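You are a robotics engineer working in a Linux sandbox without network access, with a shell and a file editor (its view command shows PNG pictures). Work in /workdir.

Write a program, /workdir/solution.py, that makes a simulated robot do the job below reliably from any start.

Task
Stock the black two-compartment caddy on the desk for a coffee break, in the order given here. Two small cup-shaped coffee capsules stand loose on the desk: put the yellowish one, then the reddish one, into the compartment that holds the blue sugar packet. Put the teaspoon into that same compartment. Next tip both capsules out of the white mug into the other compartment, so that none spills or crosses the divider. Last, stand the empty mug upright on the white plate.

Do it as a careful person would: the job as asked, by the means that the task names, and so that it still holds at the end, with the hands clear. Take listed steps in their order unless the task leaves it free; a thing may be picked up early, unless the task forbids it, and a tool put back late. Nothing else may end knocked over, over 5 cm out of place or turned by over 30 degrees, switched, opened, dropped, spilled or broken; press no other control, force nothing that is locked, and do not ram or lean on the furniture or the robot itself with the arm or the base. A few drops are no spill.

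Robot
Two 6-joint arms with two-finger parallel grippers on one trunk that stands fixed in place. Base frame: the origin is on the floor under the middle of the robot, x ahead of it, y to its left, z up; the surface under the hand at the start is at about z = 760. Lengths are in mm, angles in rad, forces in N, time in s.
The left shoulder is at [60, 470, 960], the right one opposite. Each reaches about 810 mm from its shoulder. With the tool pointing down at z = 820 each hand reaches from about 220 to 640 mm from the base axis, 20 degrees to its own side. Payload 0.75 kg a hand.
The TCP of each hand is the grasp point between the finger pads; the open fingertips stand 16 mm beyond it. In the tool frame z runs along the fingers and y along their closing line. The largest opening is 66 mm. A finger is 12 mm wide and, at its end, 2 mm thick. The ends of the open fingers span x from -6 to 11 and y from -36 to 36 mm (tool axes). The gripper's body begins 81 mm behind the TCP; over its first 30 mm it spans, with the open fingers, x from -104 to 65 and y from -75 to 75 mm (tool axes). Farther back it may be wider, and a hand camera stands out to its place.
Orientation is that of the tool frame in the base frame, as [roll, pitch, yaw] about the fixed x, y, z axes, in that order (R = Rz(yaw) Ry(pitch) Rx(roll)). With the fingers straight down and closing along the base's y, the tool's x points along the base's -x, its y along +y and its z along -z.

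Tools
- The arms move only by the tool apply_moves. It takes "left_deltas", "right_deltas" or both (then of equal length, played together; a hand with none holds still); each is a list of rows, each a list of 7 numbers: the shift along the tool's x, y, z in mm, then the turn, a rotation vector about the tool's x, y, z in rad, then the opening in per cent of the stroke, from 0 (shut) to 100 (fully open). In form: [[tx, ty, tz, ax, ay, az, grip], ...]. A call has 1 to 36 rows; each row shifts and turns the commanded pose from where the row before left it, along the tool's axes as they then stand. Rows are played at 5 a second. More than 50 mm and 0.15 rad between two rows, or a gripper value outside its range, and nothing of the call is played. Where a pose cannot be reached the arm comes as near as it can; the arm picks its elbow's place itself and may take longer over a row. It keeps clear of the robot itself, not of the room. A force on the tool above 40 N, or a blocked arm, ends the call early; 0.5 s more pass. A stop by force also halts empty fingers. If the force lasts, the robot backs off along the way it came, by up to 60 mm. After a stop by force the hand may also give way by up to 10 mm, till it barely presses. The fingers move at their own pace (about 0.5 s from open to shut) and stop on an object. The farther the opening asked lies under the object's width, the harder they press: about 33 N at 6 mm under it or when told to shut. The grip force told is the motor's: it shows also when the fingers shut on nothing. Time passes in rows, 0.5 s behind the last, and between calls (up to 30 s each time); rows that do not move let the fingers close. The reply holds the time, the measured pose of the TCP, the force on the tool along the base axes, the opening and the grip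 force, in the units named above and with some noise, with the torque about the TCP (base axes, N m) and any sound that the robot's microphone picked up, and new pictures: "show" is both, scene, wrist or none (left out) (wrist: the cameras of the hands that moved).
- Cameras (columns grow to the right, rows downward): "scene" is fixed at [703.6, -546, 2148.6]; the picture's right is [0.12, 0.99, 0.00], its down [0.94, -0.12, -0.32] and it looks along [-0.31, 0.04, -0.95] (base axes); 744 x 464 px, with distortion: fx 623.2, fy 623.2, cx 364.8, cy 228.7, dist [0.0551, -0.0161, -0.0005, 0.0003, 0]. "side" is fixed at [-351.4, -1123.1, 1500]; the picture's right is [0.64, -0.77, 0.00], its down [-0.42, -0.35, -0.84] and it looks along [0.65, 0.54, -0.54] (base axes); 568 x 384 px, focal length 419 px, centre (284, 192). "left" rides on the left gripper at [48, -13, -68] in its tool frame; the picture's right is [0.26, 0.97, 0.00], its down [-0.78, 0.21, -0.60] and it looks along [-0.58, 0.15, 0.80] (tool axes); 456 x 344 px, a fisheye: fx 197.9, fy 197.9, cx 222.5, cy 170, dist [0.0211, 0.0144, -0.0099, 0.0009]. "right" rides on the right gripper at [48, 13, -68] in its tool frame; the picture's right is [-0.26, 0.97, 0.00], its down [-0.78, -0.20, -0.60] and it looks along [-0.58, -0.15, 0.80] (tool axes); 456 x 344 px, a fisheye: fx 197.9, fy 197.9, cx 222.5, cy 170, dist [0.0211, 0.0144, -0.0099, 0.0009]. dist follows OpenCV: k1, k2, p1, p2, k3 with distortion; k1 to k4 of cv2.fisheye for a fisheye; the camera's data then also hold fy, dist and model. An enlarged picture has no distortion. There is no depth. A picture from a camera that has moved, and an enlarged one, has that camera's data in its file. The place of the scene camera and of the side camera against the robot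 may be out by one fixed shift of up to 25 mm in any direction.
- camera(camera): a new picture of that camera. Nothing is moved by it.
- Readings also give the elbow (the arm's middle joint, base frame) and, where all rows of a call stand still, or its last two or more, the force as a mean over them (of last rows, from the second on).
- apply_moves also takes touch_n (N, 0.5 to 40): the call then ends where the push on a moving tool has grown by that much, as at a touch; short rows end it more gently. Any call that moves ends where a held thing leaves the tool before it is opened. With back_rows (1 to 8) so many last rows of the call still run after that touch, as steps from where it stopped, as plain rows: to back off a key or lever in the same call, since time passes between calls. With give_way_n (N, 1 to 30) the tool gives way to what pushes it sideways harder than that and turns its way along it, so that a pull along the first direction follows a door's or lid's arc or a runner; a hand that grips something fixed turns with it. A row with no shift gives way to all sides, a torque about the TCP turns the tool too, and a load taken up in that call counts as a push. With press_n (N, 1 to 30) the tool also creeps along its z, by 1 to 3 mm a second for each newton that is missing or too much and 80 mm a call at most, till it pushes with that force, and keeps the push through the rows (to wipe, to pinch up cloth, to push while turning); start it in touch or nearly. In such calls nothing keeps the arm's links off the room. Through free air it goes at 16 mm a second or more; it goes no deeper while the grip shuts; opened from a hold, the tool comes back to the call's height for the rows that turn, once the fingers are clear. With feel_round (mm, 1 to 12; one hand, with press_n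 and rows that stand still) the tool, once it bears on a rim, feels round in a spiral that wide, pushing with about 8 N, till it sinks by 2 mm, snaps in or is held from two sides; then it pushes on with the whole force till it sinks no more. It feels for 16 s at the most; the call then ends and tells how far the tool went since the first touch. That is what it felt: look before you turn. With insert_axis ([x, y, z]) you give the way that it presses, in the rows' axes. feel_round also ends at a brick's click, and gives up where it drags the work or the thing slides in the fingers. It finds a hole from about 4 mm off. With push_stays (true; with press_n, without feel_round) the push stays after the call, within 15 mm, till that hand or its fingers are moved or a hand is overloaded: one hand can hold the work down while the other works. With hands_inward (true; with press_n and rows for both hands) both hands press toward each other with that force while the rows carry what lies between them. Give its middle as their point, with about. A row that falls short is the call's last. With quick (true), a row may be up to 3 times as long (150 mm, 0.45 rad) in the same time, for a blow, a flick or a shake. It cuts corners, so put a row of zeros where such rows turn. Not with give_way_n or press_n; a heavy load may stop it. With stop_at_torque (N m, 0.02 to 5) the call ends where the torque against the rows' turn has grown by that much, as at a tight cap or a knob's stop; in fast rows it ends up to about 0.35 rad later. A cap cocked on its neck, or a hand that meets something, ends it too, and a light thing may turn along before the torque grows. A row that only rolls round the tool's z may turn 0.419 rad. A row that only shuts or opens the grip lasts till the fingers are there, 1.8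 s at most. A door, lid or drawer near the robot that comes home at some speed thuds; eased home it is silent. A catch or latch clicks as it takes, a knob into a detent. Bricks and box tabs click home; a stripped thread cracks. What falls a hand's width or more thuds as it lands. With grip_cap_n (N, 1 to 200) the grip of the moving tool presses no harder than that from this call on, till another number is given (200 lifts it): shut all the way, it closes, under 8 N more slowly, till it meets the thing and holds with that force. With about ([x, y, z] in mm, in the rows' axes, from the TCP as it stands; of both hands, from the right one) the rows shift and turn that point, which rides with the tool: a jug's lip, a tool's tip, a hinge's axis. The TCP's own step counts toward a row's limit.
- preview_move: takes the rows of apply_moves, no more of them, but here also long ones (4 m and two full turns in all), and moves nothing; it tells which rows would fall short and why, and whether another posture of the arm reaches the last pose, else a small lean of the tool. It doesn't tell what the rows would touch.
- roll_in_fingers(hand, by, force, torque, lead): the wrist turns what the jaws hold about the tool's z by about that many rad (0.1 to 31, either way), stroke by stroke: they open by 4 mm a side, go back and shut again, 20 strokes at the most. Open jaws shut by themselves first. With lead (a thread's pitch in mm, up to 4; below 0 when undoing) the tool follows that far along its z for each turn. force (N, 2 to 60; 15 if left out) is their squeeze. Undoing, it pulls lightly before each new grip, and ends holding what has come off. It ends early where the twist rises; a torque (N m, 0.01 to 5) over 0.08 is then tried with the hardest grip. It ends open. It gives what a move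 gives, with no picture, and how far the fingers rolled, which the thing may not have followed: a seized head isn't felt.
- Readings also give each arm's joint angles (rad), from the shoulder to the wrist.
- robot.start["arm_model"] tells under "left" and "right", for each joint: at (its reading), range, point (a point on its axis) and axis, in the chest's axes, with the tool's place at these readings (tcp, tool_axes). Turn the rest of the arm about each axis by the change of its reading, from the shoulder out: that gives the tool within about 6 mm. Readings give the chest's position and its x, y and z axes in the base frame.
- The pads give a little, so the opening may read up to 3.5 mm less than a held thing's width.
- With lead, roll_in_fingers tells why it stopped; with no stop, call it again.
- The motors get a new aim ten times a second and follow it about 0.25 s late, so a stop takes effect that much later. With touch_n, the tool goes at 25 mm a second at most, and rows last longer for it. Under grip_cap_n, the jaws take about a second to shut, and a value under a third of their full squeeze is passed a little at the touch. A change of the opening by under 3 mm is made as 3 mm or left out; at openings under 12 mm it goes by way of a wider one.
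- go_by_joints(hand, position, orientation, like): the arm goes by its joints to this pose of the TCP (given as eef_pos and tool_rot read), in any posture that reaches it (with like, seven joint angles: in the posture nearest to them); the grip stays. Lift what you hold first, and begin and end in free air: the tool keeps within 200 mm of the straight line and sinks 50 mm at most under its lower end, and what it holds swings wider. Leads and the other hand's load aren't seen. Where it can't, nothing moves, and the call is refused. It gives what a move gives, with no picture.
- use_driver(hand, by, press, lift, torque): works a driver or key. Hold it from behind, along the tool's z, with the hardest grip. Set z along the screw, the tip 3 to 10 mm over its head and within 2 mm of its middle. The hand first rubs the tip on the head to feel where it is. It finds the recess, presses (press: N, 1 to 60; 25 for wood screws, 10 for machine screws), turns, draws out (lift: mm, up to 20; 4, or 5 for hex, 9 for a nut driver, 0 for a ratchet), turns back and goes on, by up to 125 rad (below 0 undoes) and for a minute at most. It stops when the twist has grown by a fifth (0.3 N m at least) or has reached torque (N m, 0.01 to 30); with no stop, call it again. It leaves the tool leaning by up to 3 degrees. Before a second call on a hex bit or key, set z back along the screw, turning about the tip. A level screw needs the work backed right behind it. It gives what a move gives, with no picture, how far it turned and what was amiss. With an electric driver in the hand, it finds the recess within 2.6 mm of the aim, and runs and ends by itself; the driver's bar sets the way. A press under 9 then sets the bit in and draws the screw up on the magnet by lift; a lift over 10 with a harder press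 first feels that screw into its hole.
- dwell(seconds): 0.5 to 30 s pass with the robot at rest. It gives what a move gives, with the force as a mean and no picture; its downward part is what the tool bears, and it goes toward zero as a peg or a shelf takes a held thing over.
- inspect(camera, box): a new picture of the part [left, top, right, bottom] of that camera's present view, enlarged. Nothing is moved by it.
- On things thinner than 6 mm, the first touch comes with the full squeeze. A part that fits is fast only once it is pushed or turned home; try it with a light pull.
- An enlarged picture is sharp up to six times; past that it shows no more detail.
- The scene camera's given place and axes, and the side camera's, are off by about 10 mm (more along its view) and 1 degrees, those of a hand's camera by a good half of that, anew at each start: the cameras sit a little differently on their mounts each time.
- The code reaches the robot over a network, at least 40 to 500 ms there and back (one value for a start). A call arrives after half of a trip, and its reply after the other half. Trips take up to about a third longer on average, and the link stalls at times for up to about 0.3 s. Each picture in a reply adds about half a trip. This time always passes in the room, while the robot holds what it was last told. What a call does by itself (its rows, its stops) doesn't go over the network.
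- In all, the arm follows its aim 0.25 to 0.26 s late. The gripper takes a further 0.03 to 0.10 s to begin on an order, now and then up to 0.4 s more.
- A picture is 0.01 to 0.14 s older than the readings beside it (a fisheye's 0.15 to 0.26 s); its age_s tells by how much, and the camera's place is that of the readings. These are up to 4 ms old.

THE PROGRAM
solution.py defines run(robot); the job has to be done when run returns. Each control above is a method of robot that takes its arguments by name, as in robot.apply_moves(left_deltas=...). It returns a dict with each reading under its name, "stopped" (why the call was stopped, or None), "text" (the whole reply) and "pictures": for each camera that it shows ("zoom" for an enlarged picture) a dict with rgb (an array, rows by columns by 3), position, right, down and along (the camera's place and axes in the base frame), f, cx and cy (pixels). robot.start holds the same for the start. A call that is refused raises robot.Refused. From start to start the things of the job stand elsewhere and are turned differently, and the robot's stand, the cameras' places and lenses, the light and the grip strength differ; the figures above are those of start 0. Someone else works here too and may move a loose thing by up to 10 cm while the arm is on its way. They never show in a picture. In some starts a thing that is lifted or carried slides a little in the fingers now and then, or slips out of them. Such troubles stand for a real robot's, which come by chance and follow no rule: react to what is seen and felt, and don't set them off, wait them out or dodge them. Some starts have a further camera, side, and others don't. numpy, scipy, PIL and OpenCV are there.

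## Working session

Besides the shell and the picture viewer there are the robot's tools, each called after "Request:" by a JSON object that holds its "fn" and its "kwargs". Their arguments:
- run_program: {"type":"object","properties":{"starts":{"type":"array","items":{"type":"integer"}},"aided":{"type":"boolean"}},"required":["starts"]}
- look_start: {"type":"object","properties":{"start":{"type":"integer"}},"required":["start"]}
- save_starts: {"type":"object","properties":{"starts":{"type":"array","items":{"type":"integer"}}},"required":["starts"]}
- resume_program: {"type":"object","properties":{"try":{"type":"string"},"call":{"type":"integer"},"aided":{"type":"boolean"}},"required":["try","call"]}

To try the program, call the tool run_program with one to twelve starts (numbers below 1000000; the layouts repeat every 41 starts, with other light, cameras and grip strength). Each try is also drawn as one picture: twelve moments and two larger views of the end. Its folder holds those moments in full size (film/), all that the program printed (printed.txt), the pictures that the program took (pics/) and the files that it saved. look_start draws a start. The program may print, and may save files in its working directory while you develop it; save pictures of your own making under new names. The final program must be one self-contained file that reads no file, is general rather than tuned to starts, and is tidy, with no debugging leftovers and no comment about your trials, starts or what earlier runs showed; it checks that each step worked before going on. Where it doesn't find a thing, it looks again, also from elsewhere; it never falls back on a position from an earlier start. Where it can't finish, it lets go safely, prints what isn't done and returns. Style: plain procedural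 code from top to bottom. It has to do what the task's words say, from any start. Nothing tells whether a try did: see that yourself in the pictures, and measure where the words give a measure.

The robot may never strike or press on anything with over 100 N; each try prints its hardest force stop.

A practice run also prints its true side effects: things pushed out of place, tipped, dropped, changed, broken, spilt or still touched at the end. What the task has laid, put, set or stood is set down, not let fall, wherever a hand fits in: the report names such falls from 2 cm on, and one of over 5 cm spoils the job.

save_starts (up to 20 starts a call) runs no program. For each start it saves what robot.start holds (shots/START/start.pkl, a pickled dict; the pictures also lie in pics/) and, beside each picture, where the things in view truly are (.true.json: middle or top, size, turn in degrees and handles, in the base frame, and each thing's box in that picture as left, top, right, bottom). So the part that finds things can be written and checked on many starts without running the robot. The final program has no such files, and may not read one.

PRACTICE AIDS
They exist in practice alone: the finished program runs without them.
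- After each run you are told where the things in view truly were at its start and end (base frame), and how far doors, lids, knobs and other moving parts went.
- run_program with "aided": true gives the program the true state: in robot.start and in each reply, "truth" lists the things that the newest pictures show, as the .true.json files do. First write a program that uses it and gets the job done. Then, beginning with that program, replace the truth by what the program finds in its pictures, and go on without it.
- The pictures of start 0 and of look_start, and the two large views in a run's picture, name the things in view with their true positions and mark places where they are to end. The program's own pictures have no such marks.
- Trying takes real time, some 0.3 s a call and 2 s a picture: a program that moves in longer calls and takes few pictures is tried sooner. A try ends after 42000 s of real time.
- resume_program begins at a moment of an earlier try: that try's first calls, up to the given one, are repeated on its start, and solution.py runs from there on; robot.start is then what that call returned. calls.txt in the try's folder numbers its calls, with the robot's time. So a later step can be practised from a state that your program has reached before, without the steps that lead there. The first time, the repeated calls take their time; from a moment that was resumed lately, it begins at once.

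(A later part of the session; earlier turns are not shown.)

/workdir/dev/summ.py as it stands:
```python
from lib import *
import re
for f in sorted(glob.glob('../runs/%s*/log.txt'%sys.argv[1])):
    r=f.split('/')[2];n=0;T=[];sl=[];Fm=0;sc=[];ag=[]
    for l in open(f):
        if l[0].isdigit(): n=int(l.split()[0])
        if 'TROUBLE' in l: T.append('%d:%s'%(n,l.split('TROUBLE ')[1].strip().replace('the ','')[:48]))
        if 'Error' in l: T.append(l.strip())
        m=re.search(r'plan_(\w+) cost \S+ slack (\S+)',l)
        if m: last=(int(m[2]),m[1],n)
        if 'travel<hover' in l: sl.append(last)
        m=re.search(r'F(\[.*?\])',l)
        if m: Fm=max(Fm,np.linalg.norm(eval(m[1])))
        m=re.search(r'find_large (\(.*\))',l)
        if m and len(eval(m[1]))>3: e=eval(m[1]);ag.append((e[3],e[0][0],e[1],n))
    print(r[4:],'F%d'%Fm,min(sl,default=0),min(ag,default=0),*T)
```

Request:
{"fn": "run_program", "kwargs": {"starts": [123,130,134,135,136,138,142,144,145,146], "aided": true}}

```text
start 123: the program ran to its end; ended at 265 s after 124 calls; force stops 0; side effects: none; picture: runs/029_start123/film.png
truly, at the start (base frame, mm): coffee capsule middle [315.0, -290.0, 773.0], turned 103.0 degrees; caddy top [403.0, -555.0, 764.0], turned 174.0 degrees; coffee capsule middle [386.0, -439.0, 773.0], turned 45.0 degrees; teaspoon middle [444.0, -259.0, 767.0], turned 93.0 degrees; coffee mug middle [219.0, -817.0, 807.0], turned 174.0 degrees; caddy top [392.0, -672.0, 764.0], turned 174.0 degrees; coffee capsule middle [253.0, -821.0, 780.0], turned 174.0 degrees; coffee capsule middle [219.0, -817.0, 780.0], turned 174.0 degrees; used plate middle [366.0, -932.0, 770.0], turned 174.0 degrees; sharpener crank middle [386.0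, 398.0, 801.0], turned to 0.0 degrees (shut 0.0, open 360.0); shavings drawer middle [378.0, 453.0, 780.0], slid to 0.0 (shut 0.0, open 60.0); stitch selector middle [556.0, -381.0, 965.0], turned to 0.0 degrees (shut 0.0, open 70.0); winder spindle middle [631.0, -385.0, 1033.0], turned to 0.0 degrees (shut 0.0, open 360.0); blunt pencil middle [389.0, 322.0, 763.0], turned 175.0 degrees; blunt pencil middle [386.0, 297.0, 763.0], turned 174.0 degrees
truly, at the end (base frame, mm): coffee capsule middle [338.0, -564.0, 777.0], turned 130.0 degrees; caddy top [403.0, -555.0, 764.0], turned 174.0 degrees; coffee capsule middle [407.0, -570.0, 777.0], turned 59.0 degrees; teaspoon middle [316.0, -525.0, 771.0], turned -8.0 degrees; coffee mug middle [358.0, -918.0, 814.0], turned 103.0 degrees; caddy top [392.0, -672.0, 764.0], turned 174.0 degrees; coffee capsule middle [325.0, -634.0, 777.0], turned 155.0 degrees; coffee capsule middle [324.0, -682.0, 777.0], turned 61.0 degrees; used plate middle [366.0, -932.0, 770.0], turned 174.0 degrees; sharpener crank middle [386.0, 398.0, 801.0], turned to 0.0 degrees (shut 0.0, open 360.0); shavings drawer middle [378.0, 453.0, 780.0], slid to 0.0 (shut 0.0, open 60.0); blunt pencil middle [389.0, 322.0, 763.0], turned 175.0 degrees; blunt pencil middle [386.0, 297.0, 763.0], turned 174.0 degrees
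truly, parts that move: sharpener crank turns from 0 (shut) to 360 (open) degrees: 0 at the start, 0 to 0 on the way, 0 at the end; shavings drawer slides from 0 (shut) to 60 (open) mm: 0 at the start, 0 to 0 on the way, 0 at the end; stitch selector turns from 0 (shut) to 70 (open) degrees: 0 at the start, 0 to 0 on the way, 0 at the end; winder spindle turns from 0 (shut) to 360 (open) degrees: 0 at the start, 0 to 0 on the way, 0 at the end; handwheel turns from 0 (shut) to 360 (open) degrees: -0 at the start, -0 to -0 on the way, -0 at the end; sewing speed dial turns from 0 (shut) to 70 (open) degrees: 0 at the start, 0 to 0 on the way, 0 at the end; charger contact 1 slides from 0 (shut) to 4 (open) mm: -0 at the start, -0 to -0 on the way, -0 at the end; charger contact 2 slides from 0 (shut) to 4 (open) mm: -0 at the start, -0 to -0 on the way, -0 at the end

start 130: the program ran to its end; ended at 275 s after 134 calls; force stops 0; side effects: none; picture: runs/029_start130/film.png
truly, at the start (base frame, mm): coffee capsule middle [325.0, -301.0, 773.0], turned -176.0 degrees; caddy top [447.0, -500.0, 764.0], turned 174.0 degrees; coffee capsule middle [424.0, -333.0, 773.0], turned 110.0 degrees; teaspoon middle [418.0, -190.0, 767.0], turned -136.0 degrees; coffee mug middle [263.0, -761.0, 807.0], turned 174.0 degrees; caddy top [436.0, -616.0, 764.0], turned 174.0 degrees; coffee capsule middle [297.0, -765.0, 780.0], turned 174.0 degrees; coffee capsule middle [263.0, -761.0, 780.0], turned 174.0 degrees; used plate middle [410.0, -876.0, 770.0], turned 174.0 degrees; sharpener crank middle [433.0, 454.0, 801.0], turned to 0.0 degrees (shut 0.0, open 360.0); shavings drawer middle [424.0, 509.0, 780.0], slid to 0.0 (shut 0.0, open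 60.0); blunt pencil middle [435.0, 377.0, 763.0], turned 175.0 degrees; stitch selector middle [601.0, -326.0, 965.0], turned to 0.0 degrees (shut 0.0, open 70.0); blunt pencil middle [432.0, 353.0, 763.0], turned 174.0 degrees
truly, at the end (base frame, mm): coffee capsule middle [411.0, -511.0, 777.0], turned -128.0 degrees; caddy top [448.0, -500.0, 764.0], turned 174.0 degrees; coffee capsule middle [343.0, -497.0, 777.0], turned 142.0 degrees; teaspoon middle [428.0, -475.0, 771.0], turned 176.0 degrees; coffee mug middle [393.0, -879.0, 814.0], turned 160.0 degrees; caddy top [436.0, -616.0, 764.0], turned 174.0 degrees; coffee capsule middle [502.0, -619.0, 777.0], turned -72.0 degrees; coffee capsule middle [587.0, -603.0, 777.0], turned 154.0 degrees; used plate middle [410.0, -876.0, 770.0], turned 174.0 degrees; sharpener crank middle [433.0, 454.0, 801.0], turned to 0.0 degrees (shut 0.0, open 360.0); shavings drawer middle [424.0, 509.0, 780.0], slid to 0.0 (shut 0.0, open 60.0); blunt pencil middle [435.0, 377.0, 763.0], turned 175.0 degrees; blunt pencil middle [432.0, 353.0, 763.0], turned 174.0 degrees
truly, parts that move: sharpener crank turns from 0 (shut) to 360 (open) degrees: 0 at the start, 0 to 0 on the way, 0 at the end; shavings drawer slides from 0 (shut) to 60 (open) mm: 0 at the start, 0 to 0 on the way, 0 at the end; stitch selector turns from 0 (shut) to 70 (open) degrees: 0 at the start, 0 to 0 on the way, 0 at the end; handwheel turns from 0 (shut) to 360 (open) degrees: -0 at the start, -0 to -0 on the way, -0 at the end; winder spindle turns from 0 (shut) to 360 (open) degrees: 0 at the start, 0 to 0 on the way, 0 at the end; charger contact 1 slides from 0 (shut) to 4 (open) mm: -0 at the start, -0 to -0 on the way, -0 at the end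; charger contact 2 slides from 0 (shut) to 4 (open) mm: -0 at the start, -0 to -0 on the way, -0 at the end; charger contact 3 slides from 0 (shut) to 4 (open) mm: -0 at the start, -0 to -0 on the way, -0 at the end

start 134: the program ran to its end; ended at 301 s after 127 calls; force stops 0; side effects: none; picture: runs/029_start134/film.png
truly, at the start (base frame, mm): coffee capsule middle [655.0, -397.0, 773.0], turned 149.0 degrees; caddy top [579.0, -659.0, 764.0], turned 140.0 degrees; coffee capsule middle [645.0, -551.0, 773.0], turned 102.0 degrees; teaspoon middle [742.0, -437.0, 767.0], turned 19.0 degrees; coffee mug middle [280.0, -772.0, 807.0], turned 140.0 degrees; caddy top [505.0, -749.0, 764.0], turned 140.0 degrees; coffee capsule middle [307.0, -794.0, 780.0], turned 140.0 degrees; coffee capsule middle [281.0, -773.0, 780.0], turned 140.0 degrees; used plate middle [366.0, -942.0, 770.0], turned 138.0 degrees
truly, at the end (base frame, mm): coffee capsule middle [529.0, -637.0, 777.0], turned 31.0 degrees; caddy top [580.0, -659.0, 764.0], turned 140.0 degrees; coffee capsule middle [490.0, -589.0, 777.0], turned 34.0 degrees; teaspoon middle [537.0, -602.0, 771.0], turned -43.0 degrees; coffee mug middle [363.0, -921.0, 814.0], turned 105.0 degrees; caddy top [505.0, -749.0, 764.0], turned 140.0 degrees; coffee capsule middle [383.0, -679.0, 777.0], turned -55.0 degrees; coffee capsule middle [471.0, -695.0, 777.0], turned -46.0 degrees; used plate middle [366.0, -942.0, 770.0], turned 138.0 degrees
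truly, parts that move: stitch selector turns from 0 (shut) to 70 (open) degrees: 0 at the start, 0 to 0 on the way, 0 at the end; handwheel turns from 0 (shut) to 360 (open) degrees: -0 at the start, -0 to -0 on the way, -0 at the end; winder spindle turns from 0 (shut) to 360 (open) degrees: 0 at the start, 0 to 0 on the way, 0 at the end; letter scale tare button slides from 0 (shut) to 2 (open) mm: -0 at the start, -0 to -0 on the way, -0 at the end; charger contact 1 slides from 0 (shut) to 4 (open) mm: -0 at the start, -0 to -0 on the way, -0 at the end; charger contact 2 slides from 0 (shut) to 4 (open) mm: -0 at the start, -0 to -0 on the way, -0 at the end; charger contact 3 slides from 0 (shut) to 4 (open) mm: -0 at the start, -0 to -0 on the way, -0 at the end; sewing speed dial turns from 0 (shut) to 70 (open) degrees: 0 at the start, 0 to 0 on the way, 0 at the end

start 135: the program ran to its end; ended at 333 s after 138 calls; force stops 0; side effects: none; picture: runs/029_start135/film.png
truly, at the start (base frame, mm): coffee capsule middle [494.0, -552.0, 773.0], turned 63.0 degrees; caddy top [459.0, -770.0, 764.0], turned 129.0 degrees; coffee capsule middle [548.0, -670.0, 773.0], turned -88.0 degrees; teaspoon middle [686.0, -581.0, 767.0], turned -88.0 degrees; coffee mug middle [143.0, -825.0, 807.0], turned 129.0 degrees; caddy top [368.0, -845.0, 764.0], turned 129.0 degrees; coffee capsule middle [165.0, -852.0, 780.0], turned 129.0 degrees; coffee capsule middle [144.0, -826.0, 780.0], turned 129.0 degrees; used plate middle [51.0, -965.0, 770.0], turned 132.0 degrees
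truly, at the end (base frame, mm): coffee capsule middle [403.0, -725.0, 777.0], turned 94.0 degrees; caddy top [459.0, -770.0, 764.0], turned 129.0 degrees; coffee capsule middle [460.0, -765.0, 777.0], turned -146.0 degrees; teaspoon middle [800.0, -583.0, 767.0], turned -96.0 degrees; coffee mug middle [143.0, -825.0, 807.0], turned 129.0 degrees; caddy top [368.0, -844.0, 764.0], turned 129.0 degrees; coffee capsule middle [165.0, -852.0, 780.0], turned 129.0 degrees; coffee capsule middle [144.0, -826.0, 780.0], turned 129.0 degrees; used plate middle [51.0, -965.0, 770.0], turned 132.0 degrees
truly, parts that move: stitch selector turns from 0 (shut) to 70 (open) degrees: 0 at the start, 0 to 0 on the way, 0 at the end; handwheel turns from 0 (shut) to 360 (open) degrees: -0 at the start, -0 to -0 on the way, -0 at the end; winder spindle turns from 0 (shut) to 360 (open) degrees: 0 at the start, 0 to 0 on the way, 0 at the end; sewing speed dial turns from 0 (shut) to 70 (open) degrees: 0 at the start, 0 to 0 on the way, 0 at the end; charger contact 1 slides from 0 (shut) to 4 (open) mm: -0 at the start, -0 to -0 on the way, -0 at the end; charger contact 2 slides from 0 (shut) to 4 (open) mm: -0 at the start, -0 to -0 on the way, -0 at the end; letter scale tare button slides from 0 (shut) to 2 (open) mm: -0 at the start, -0 to -0 on the way, -0 at the end; sewing machine switch turns from 0 (shut) to 20 (open) degrees: -0 at the start, -0 to -0 on the way, -0 at the end
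Not done, because the hand can't get at the teaspoon: put the teaspoon beside the sugar; tip the mug out into the other compartment; stand the mug on the plate; have both of the mug's capsules in the other compartment

start 136: the program ran to its end; ended at 265 s after 120 calls; force stops 0; side effects: none; picture: runs/029_start136/film.png
truly, at the start (base frame, mm): coffee capsule middle [410.0, -261.0, 773.0], turned -152.0 degrees; caddy top [422.0, -447.0, 764.0], turned 176.0 degrees; coffee capsule middle [264.0, -285.0, 773.0], turned -40.0 degrees; teaspoon middle [304.0, -211.0, 767.0], turned 12.0 degrees; coffee mug middle [246.0, -715.0, 807.0], turned 176.0 degrees; coffee capsule middle [281.0, -717.0, 780.0], turned 176.0 degrees; coffee capsule middle [247.0, -715.0, 780.0], turned 176.0 degrees; used plate middle [397.0, -825.0, 770.0], turned 176.0 degrees; sharpener crank middle [372.0, 505.0, 801.0], turned to 0.0 degrees (shut 0.0, open 360.0); shavings drawer middle [362.0, 560.0, 780.0], slid to 0.0 (shut 0.0, open 60.0); stitch selector middle [568.0, -268.0, 965.0], turned to 0.0 degrees (shut 0.0, open 70.0); blunt pencil middle [377.0, 429.0, 763.0], turned 177.0 degrees; blunt pencil middle [376.0, 404.0, 763.0], turned 176.0 degrees; winder spindle middle [643.0, -269.0, 1033.0], turned to 0.0 degrees (shut 0.0, open 360.0); handwheel middle [639.0, -341.0, 975.0], turned to -0.0 degrees (shut 0.0, open 360.0)
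truly, at the end (base frame, mm): coffee capsule middle [391.0, -459.0, 777.0], turned 175.0 degrees; caddy top [422.0, -446.0, 764.0], turned 176.0 degrees; coffee capsule middle [334.0, -455.0, 777.0], turned -11.0 degrees; teaspoon middle [350.0, -418.0, 771.0], turned 177.0 degrees; coffee mug middle [381.0, -824.0, 814.0], turned 175.0 degrees; caddy top [414.0, -563.0, 764.0], turned 176.0 degrees; coffee capsule middle [491.0, -583.0, 777.0], turned 53.0 degrees; coffee capsule middle [541.0, -536.0, 777.0], turned -9.0 degrees; used plate middle [397.0, -825.0, 770.0], turned 176.0 degrees; sharpener crank middle [372.0, 505.0, 801.0], turned to 0.0 degrees (shut 0.0, open 360.0); shavings drawer middle [362.0, 560.0, 780.0], slid to 0.0 (shut 0.0, open 60.0); blunt pencil middle [377.0, 429.0, 763.0], turned 177.0 degrees; blunt pencil middle [376.0, 404.0, 763.0], turned 176.0 degrees
truly, parts that move: sharpener crank turns from 0 (shut) to 360 (open) degrees: 0 at the start, 0 to 0 on the way, 0 at the end; shavings drawer slides from 0 (shut) to 60 (open) mm: 0 at the start, 0 to 0 on the way, 0 at the end; stitch selector turns from 0 (shut) to 70 (open) degrees: 0 at the start, 0 to 0 on the way, 0 at the end; winder spindle turns from 0 (shut) to 360 (open) degrees: 0 at the start, 0 to 0 on the way, 0 at the end; handwheel turns from 0 (shut) to 360 (open) degrees: -0 at the start, -0 to -0 on the way, -0 at the end; letter scale tare button slides from 0 (shut) to 2 (open) mm: -0 at the start, -0 to -0 on the way, -0 at the end; charger contact 1 slides from 0 (shut) to 4 (open) mm: -0 at the start, -0 to -0 on the way, -0 at the end; charger contact 2 slides from 0 (shut) to 4 (open) mm: -0 at the start, -0 to -0 on the way, -0 at the end

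start 138: the program ran to its end; ended at 284 s after 121 calls; force stops 6, the hardest at 41 N; side effects: none; picture: runs/029_start138/film.png
truly, at the start (base frame, mm): coffee capsule middle [295.0, -233.0, 773.0], turned 115.0 degrees; caddy top [398.0, -495.0, 764.0], turned 177.0 degrees; coffee capsule middle [426.0, -340.0, 773.0], turned -154.0 degrees; teaspoon middle [386.0, -145.0, 767.0], turned -11.0 degrees; coffee mug middle [226.0, -764.0, 807.0], turned 177.0 degrees; caddy top [392.0, -611.0, 764.0], turned 177.0 degrees; coffee capsule middle [261.0, -766.0, 780.0], turned 177.0 degrees; coffee capsule middle [227.0, -764.0, 780.0], turned 177.0 degrees; used plate middle [416.0, -803.0, 770.0], turned 0.0 degrees; sharpener crank middle [338.0, 457.0, 801.0], turned to 0.0 degrees (shut 0.0, open 360.0); shavings drawer middle [327.0, 512.0, 780.0], slid to 0.0 (shut 0.0, open 60.0); stitch selector middle [543.0, -313.0, 965.0], turned to 0.0 degrees (shut 0.0, open 70.0); blunt pencil middle [344.0, 381.0, 763.0], turned 178.0 degrees; blunt pencil middle [342.0, 356.0, 763.0], turned 176.0 degrees; winder spindle middle [618.0, -314.0, 1033.0], turned to 0.0 degrees (shut 0.0, open 360.0); handwheel middle [614.0, -386.0, 975.0], turned to -0.0 degrees (shut 0.0, open 360.0)
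truly, at the end (base frame, mm): coffee capsule middle [374.0, -536.0, 777.0], turned 146.0 degrees; caddy top [425.0, -524.0, 764.0], turned 174.0 degrees; coffee capsule middle [504.0, -403.0, 773.0], turned -155.0 degrees; teaspoon middle [386.0, -145.0, 767.0], turned -11.0 degrees; coffee mug middle [226.0, -764.0, 807.0], turned 177.0 degrees; caddy top [412.0, -640.0, 764.0], turned 174.0 degrees; coffee capsule middle [261.0, -766.0, 780.0], turned 177.0 degrees; coffee capsule middle [227.0, -764.0, 780.0], turned 177.0 degrees; used plate middle [416.0, -803.0, 770.0], turned 0.0 degrees; sharpener crank middle [338.0, 457.0, 801.0], turned to 0.0 degrees (shut 0.0, open 360.0); shavings drawer middle [327.0, 512.0, 780.0], slid to 0.0 (shut 0.0, open 60.0); blunt pencil middle [344.0, 381.0, 763.0], turned 178.0 degrees; blunt pencil middle [342.0, 356.0, 763.0], turned 176.0 degrees
truly, parts that move: sharpener crank turns from 0 (shut) to 360 (open) degrees: 0 at the start, 0 to 0 on the way, 0 at the end; shavings drawer slides from 0 (shut) to 60 (open) mm: 0 at the start, 0 to 0 on the way, 0 at the end; stitch selector turns from 0 (shut) to 70 (open) degrees: 0 at the start, 0 to 0 on the way, 0 at the end; winder spindle turns from 0 (shut) to 360 (open) degrees: 0 at the start, 0 to 0 on the way, 0 at the end; handwheel turns from 0 (shut) to 360 (open) degrees: -0 at the start, -0 to -0 on the way, -0 at the end; charger contact 1 slides from 0 (shut) to 4 (open) mm: -0 at the start, -0 to -0 on the way, -0 at the end; charger contact 2 slides from 0 (shut) to 4 (open) mm: -0 at the start, -0 to -0 on the way, -0 at the end; charger contact 3 slides from 0 (shut) to 4 (open) mm: -0 at the start, -0 to -0 on the way, -0 at the end
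Not done, because the arm was stopped: put the red capsule beside the sugar; put the teaspoon beside the sugar; tip the mug out into the other compartment; stand the mug on the plate; have both of the mug's capsules in the other compartment

start 142: the program ran to its end; ended at 419 s after 157 calls; force stops 0; side effects: none; picture: runs/029_start142/film.png
truly, at the start (base frame, mm): coffee capsule middle [618.0, -496.0, 773.0], turned -96.0 degrees; caddy top [482.0, -718.0, 764.0], turned 132.0 degrees; coffee capsule middle [630.0, -632.0, 773.0], turned 13.0 degrees; teaspoon middle [534.0, -441.0, 767.0], turned 46.0 degrees; coffee mug middle [170.0, -788.0, 807.0], turned 132.0 degrees; caddy top [396.0, -796.0, 764.0], turned 132.0 degrees; coffee capsule middle [193.0, -814.0, 780.0], turned 132.0 degrees; coffee capsule middle [171.0, -789.0, 780.0], turned 132.0 degrees; used plate middle [202.0, -972.0, 770.0], turned 132.0 degrees
truly, at the end (base frame, mm): coffee capsule middle [435.0, -687.0, 777.0], turned 178.0 degrees; caddy top [483.0, -717.0, 764.0], turned 132.0 degrees; coffee capsule middle [405.0, -621.0, 777.0], turned -70.0 degrees; teaspoon middle [473.0, -670.0, 772.0], turned 132.0 degrees; coffee mug middle [197.0, -958.0, 814.0], turned 109.0 degrees; caddy top [397.0, -796.0, 764.0], turned 132.0 degrees; coffee capsule middle [316.0, -705.0, 777.0], turned 138.0 degrees; coffee capsule middle [378.0, -724.0, 777.0], turned 87.0 degrees; used plate middle [202.0, -972.0, 770.0], turned 132.0 degrees
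truly, parts that move: stitch selector turns from 0 (shut) to 70 (open) degrees: 0 at the start, 0 to 0 on the way, 0 at the end; handwheel turns from 0 (shut) to 360 (open) degrees: -0 at the start, -0 to -0 on the way, -0 at the end; winder spindle turns from 0 (shut) to 360 (open) degrees: 0 at the start, 0 to 0 on the way, 0 at the end; sewing speed dial turns from 0 (shut) to 70 (open) degrees: 0 at the start, 0 to 0 on the way, 0 at the end; letter scale tare button slides from 0 (shut) to 2 (open) mm: -0 at the start, -0 to -0 on the way, -0 at the end; charger contact 1 slides from 0 (shut) to 4 (open) mm: -0 at the start, -0 to -0 on the way, -0 at the end; charger contact 2 slides from 0 (shut) to 4 (open) mm: -0 at the start, -0 to -0 on the way, -0 at the end; charger contact 3 slides from 0 (shut) to 4 (open) mm: -0 at the start, -0 to -0 on the way, -0 at the end

start 144: the program ran to its end; ended at 1125 s after 458 calls; force stops 2, the hardest at 43 N; side effects: none; picture: runs/029_start144/film.png
truly, at the start (base frame, mm): coffee capsule middle [300.0, -325.0, 773.0], turned -14.0 degrees; caddy top [416.0, -540.0, 764.0], turned 175.0 degrees; coffee capsule middle [460.0, -357.0, 773.0], turned 31.0 degrees; teaspoon middle [420.0, -230.0, 767.0], turned 22.0 degrees; coffee mug middle [234.0, -804.0, 807.0], turned 175.0 degrees; coffee capsule middle [235.0, -804.0, 780.0], turned 175.0 degrees; used plate middle [401.0, -881.0, 770.0], turned -96.0 degrees; sharpener crank middle [391.0, 413.0, 801.0], turned to 0.0 degrees (shut 0.0, open 360.0); shavings drawer middle [382.0, 468.0, 780.0], slid to 0.0 (shut 0.0, open 60.0); stitch selector middle [568.0, -365.0, 965.0], turned to 0.0 degrees (shut 0.0, open 70.0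); blunt pencil middle [394.0, 337.0, 763.0], turned 176.0 degrees; blunt pencil middle [392.0, 312.0, 763.0], turned 174.0 degrees; winder spindle middle [642.0, -368.0, 1033.0], turned to 0.0 degrees (shut 0.0, open 360.0)
truly, at the end (base frame, mm): coffee capsule middle [386.0, -553.0, 777.0], turned 27.0 degrees; caddy top [416.0, -540.0, 764.0], turned 175.0 degrees; coffee capsule middle [326.0, -545.0, 777.0], turned -29.0 degrees; teaspoon middle [229.0, -414.0, 760.0], turned 17.0 degrees; coffee mug middle [234.0, -804.0, 807.0], turned 175.0 degrees; caddy top [406.0, -657.0, 764.0], turned 175.0 degrees; coffee capsule middle [269.0, -807.0, 780.0], turned 175.0 degrees; coffee capsule middle [235.0, -804.0, 780.0], turned 175.0 degrees; used plate middle [401.0, -881.0, 770.0], turned -96.0 degrees; sharpener crank middle [391.0, 413.0, 801.0], turned to 0.0 degrees (shut 0.0, open 360.0); shavings drawer middle [382.0, 468.0, 780.0], slid to 0.0 (shut 0.0, open 60.0); blunt pencil middle [394.0, 337.0, 763.0], turned 176.0 degrees; blunt pencil middle [392.0, 312.0, 763.0], turned 174.0 degrees
truly, parts that move: sharpener crank turns from 0 (shut) to 360 (open) degrees: 0 at the start, 0 to 0 on the way, 0 at the end; shavings drawer slides from 0 (shut) to 60 (open) mm: 0 at the start, 0 to 0 on the way, 0 at the end; stitch selector turns from 0 (shut) to 70 (open) degrees: 0 at the start, 0 to 0 on the way, 0 at the end; winder spindle turns from 0 (shut) to 360 (open) degrees: 0 at the start, 0 to 0 on the way, 0 at the end; handwheel turns from 0 (shut) to 360 (open) degrees: -0 at the start, -0 to -0 on the way, -0 at the end; sewing speed dial turns from 0 (shut) to 70 (open) degrees: 0 at the start, 0 to 0 on the way, 0 at the end; charger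 contact 1 slides from 0 (shut) to 4 (open) mm: -0 at the start, -0 to -0 on the way, -0 at the end; letter scale tare button slides from 0 (shut) to 2 (open) mm: -0 at the start, -0 to -0 on the way, -0 at the end
Not done, because the teaspoon is not to be seen: put the teaspoon beside the sugar; tip the mug out into the other compartment; stand the mug on the plate; have both of the mug's capsules in the other compartment

start 145: the program ran to its end; ended at 305 s after 124 calls; force stops 0; side effects: none; picture: runs/029_start145/film.png
truly, at the start (base frame, mm): coffee capsule middle [366.0, -431.0, 773.0], turned 31.0 degrees; caddy top [459.0, -537.0, 764.0], turned -177.0 degrees; coffee capsule middle [399.0, -356.0, 773.0], turned -44.0 degrees; teaspoon middle [327.0, -185.0, 767.0], turned 145.0 degrees; coffee mug middle [318.0, -825.0, 807.0], turned -177.0 degrees; coffee capsule middle [352.0, -823.0, 780.0], turned -177.0 degrees; coffee capsule middle [319.0, -825.0, 780.0], turned -177.0 degrees; used plate middle [504.0, -844.0, 770.0], turned -83.0 degrees; sharpener crank middle [293.0, 402.0, 801.0], turned to 0.0 degrees (shut 0.0, open 360.0); shavings drawer middle [276.0, 455.0, 780.0], slid to 0.0 (shut 0.0, open 60.0); blunt pencil middle [308.0, 327.0, 763.0], turned -176.0 degrees; blunt pencil middle [309.0, 302.0, 763.0], turned -177.0 degrees; stitch selector middle [583.0, -341.0, 965.0], turned to 0.0 degrees (shut 0.0, open 70.0)
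truly, at the end (base frame, mm): coffee capsule middle [420.0, -553.0, 777.0], turned 47.0 degrees; caddy top [459.0, -537.0, 764.0], turned -177.0 degrees; coffee capsule middle [344.0, -545.0, 777.0], turned -5.0 degrees; teaspoon middle [386.0, -544.0, 771.0], turned 40.0 degrees; coffee mug middle [488.0, -834.0, 814.0], turned 128.0 degrees; caddy top [466.0, -654.0, 764.0], turned -177.0 degrees; coffee capsule middle [385.0, -677.0, 777.0], turned -123.0 degrees; coffee capsule middle [390.0, -622.0, 777.0], turned -93.0 degrees; used plate middle [504.0, -844.0, 770.0], turned -83.0 degrees; sharpener crank middle [293.0, 402.0, 801.0], turned to 0.0 degrees (shut 0.0, open 360.0); shavings drawer middle [276.0, 455.0, 780.0], slid to 0.0 (shut 0.0, open 60.0); blunt pencil middle [308.0, 327.0, 763.0], turned -176.0 degrees; blunt pencil middle [309.0, 302.0, 763.0], turned -177.0 degrees
truly, parts that move: sharpener crank turns from 0 (shut) to 360 (open) degrees: 0 at the start, 0 to 0 on the way, 0 at the end; shavings drawer slides from 0 (shut) to 60 (open) mm: 0 at the start, 0 to 0 on the way, 0 at the end; stitch selector turns from 0 (shut) to 70 (open) degrees: 0 at the start, 0 to 0 on the way, 0 at the end; handwheel turns from 0 (shut) to 360 (open) degrees: -0 at the start, -0 to -0 on the way, -0 at the end; sewing speed dial turns from 0 (shut) to 70 (open) degrees: 0 at the start, 0 to 0 on the way, 0 at the end; winder spindle turns from 0 (shut) to 360 (open) degrees: 0 at the start, 0 to 0 on the way, 0 at the end; sewing machine switch turns from 0 (shut) to 20 (open) degrees: -0 at the start, -0 to -0 on the way, -0 at the end; letter scale tare button slides from 0 (shut) to 2 (open) mm: -0 at the start, -0 to -0 on the way, -0 at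 the end

start 146: the program ran to its end; ended at 333 s after 153 calls; force stops 0; side effects: none; picture: runs/029_start146/film.png
truly, at the start (base frame, mm): coffee capsule middle [316.0, 193.0, 773.0], turned -150.0 degrees; caddy top [415.0, 23.0, 764.0], turned -179.0 degrees; coffee capsule middle [435.0, 152.0, 773.0], turned 46.0 degrees; teaspoon middle [298.0, 323.0, 767.0], turned -168.0 degrees; coffee mug middle [263.0, -259.0, 807.0], turned -179.0 degrees; caddy top [417.0, -94.0, 764.0], turned -179.0 degrees; coffee capsule middle [298.0, -258.0, 780.0], turned -179.0 degrees; coffee capsule middle [264.0, -259.0, 780.0], turned -179.0 degrees; used plate middle [451.0, -341.0, 770.0], turned 178.0 degrees; sewing start key middle [554.0, 488.0, 950.0], slid to -0.0 (shut 0.0, open 3.0); presser foot lever middle [596.0, 536.0, 965.0], turned to 0.1 degrees (shut 0.0, open 50.0); needle bar middle [585.0, 489.0, 898.0], slid to 0.3 (shut 0.0, open 22.0); stitch selector middle [546.0, 215.0, 965.0], turned to 0.0 degrees (shut 0.0, open 70.0); bobbin cover middle [543.0, 488.0, 830.0], slid to 0.0 (shut 0.0, open 28.0); wound bobbin middle [554.0, 488.0, 822.0], turned -179.0 degrees; winder spindle middle [620.0, 219.0, 1033.0], turned to 0.0 degrees (shut 0.0, open 360.0)
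truly, at the end (base frame, mm): coffee capsule middle [350.0, 7.0, 777.0], turned -41.0 degrees; caddy top [414.0, 25.0, 764.0], turned -179.0 degrees; coffee capsule middle [290.0, 29.0, 777.0], turned 31.0 degrees; teaspoon middle [329.0, 50.0, 771.0], turned -2.0 degrees; coffee mug middle [437.0, -335.0, 814.0], turned 179.0 degrees; caddy top [416.0, -92.0, 764.0], turned -179.0 degrees; coffee capsule middle [310.0, -58.0, 777.0], turned -144.0 degrees; coffee capsule middle [379.0, -54.0, 777.0], turned 77.0 degrees; used plate middle [451.0, -341.0, 770.0], turned 178.0 degrees; sewing start key middle [554.0, 488.0, 950.0], slid to -0.0 (shut 0.0, open 3.0); presser foot lever middle [596.0, 536.0, 965.0], turned to 0.1 degrees (shut 0.0, open 50.0); needle bar middle [585.0, 489.0, 898.0], slid to 0.3 (shut 0.0, open 22.0); ink pad middle [351.0, -737.0, 766.0], turned -89.0 degrees; rubber stamp middle [431.0, -735.0, 794.0], turned -89.0 degrees; bobbin cover middle [543.0, 488.0, 830.0], slid to 0.0 (shut 0.0, open 28.0); wound bobbin middle [554.0, 488.0, 822.0], turned -179.0 degrees
truly, parts that move: sewing start key slides from 0 (shut) to 3 (open) mm: -0 at the start, -0 to -0 on the way, -0 at the end; presser foot lever turns from 0 (shut) to 50 (open) degrees: 0.1 at the start, 0.1 to 0.1 on the way, 0.1 at the end; needle bar slides from 0 (shut) to 22 (open) mm: 0.3 at the start, 0.3 to 0.3 on the way, 0.3 at the end; stitch selector turns from 0 (shut) to 70 (open) degrees: 0 at the start, 0 to 0 on the way, 0 at the end; bobbin cover slides from 0 (shut) to 28 (open) mm: 0 at the start, 0 to 0 on the way, 0 at the end; winder spindle turns from 0 (shut) to 360 (open) degrees: 0 at the start, 0 to 0 on the way, 0 at the end; presser foot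 slides from 0 (shut) to 6 (open) mm: -0 at the start, -0 to -0 on the way, -0 at the end; charger contact 1 slides from 0 (shut) to 4 (open) mm: -0 at the start, -0 to -0 on the way, -0 at the end
```

```bash
cd /workdir && wc -l src/* && cd dev && python3 summ.py 029
```

```text
  118 src/10_base.py
  389 src/20_vision.py
  127 src/25_small.py
  192 src/30_plan.py
  188 src/32_grasp.py
  168 src/35_move.py
  365 src/40_task.py
 1547 total
start123 F30 (4, 'spoon_release', 77) (0.81, 's', 'caddy', 37) 23:yellow capsule has moved
start130 F27 (4, 'spoon_release', 74) (0.73, 's', 'plate', 122)
start134 F29 (5, 'spoon_release', 69) (0.83, 'r', 'mug', 124) 102:no capsule was heard to leave mug
start135 F32 (0, 'spoon_grasp', 93) (0.99, 's', 'mug', 60) 65:teaspoon is no longer where it was 84:fingers missed teaspoon 109:fingers missed teaspoon 118:hand can't get at teaspoon 123:hand can't get at teaspoon 128:hand can't get at teaspoon 133:hand can't get at teaspoon 138:hand can't get at teaspoon
start136 F28 (4, 'spoon_release', 67) (0.83, 's', 'mug', 18)
start138 F32 (-2, 'capsule_grasp', 57) (0.74, 's', 'mug', 37) 34:arm was stopped 53:red capsule is no longer where it was 64:arm was stopped 78:arm was stopped 92:arm was stopped 105:arm was stopped 118:arm was stopped
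start142 F28 (4, 'spoon_release', 72) (0.79, 'r', 'plate', 149) 74:teaspoon slipped out of fingers 98:teaspoon slipped out of fingers
start144 F36 (4, 'spoon_release', 80) (0.7, 's', 'mug', 1) 82:teaspoon slipped out of fingers 140:teaspoon is not to be seen 197:teaspoon is not to be seen 206:hand can't get at teaspoon 260:arm was stopped 293:arm was stopped 351:teaspoon is not to be seen 402:teaspoon is not to be seen 457:teaspoon is not to be seen
start145 F27 (7, 'spoon_release', 73) (0.86, 's', 'caddy', 75)
start146 F23 (4, 'spoon_release', 100) (0.86, 's', 'caddy', 102) 46:yellow capsule slipped out of fingers
```

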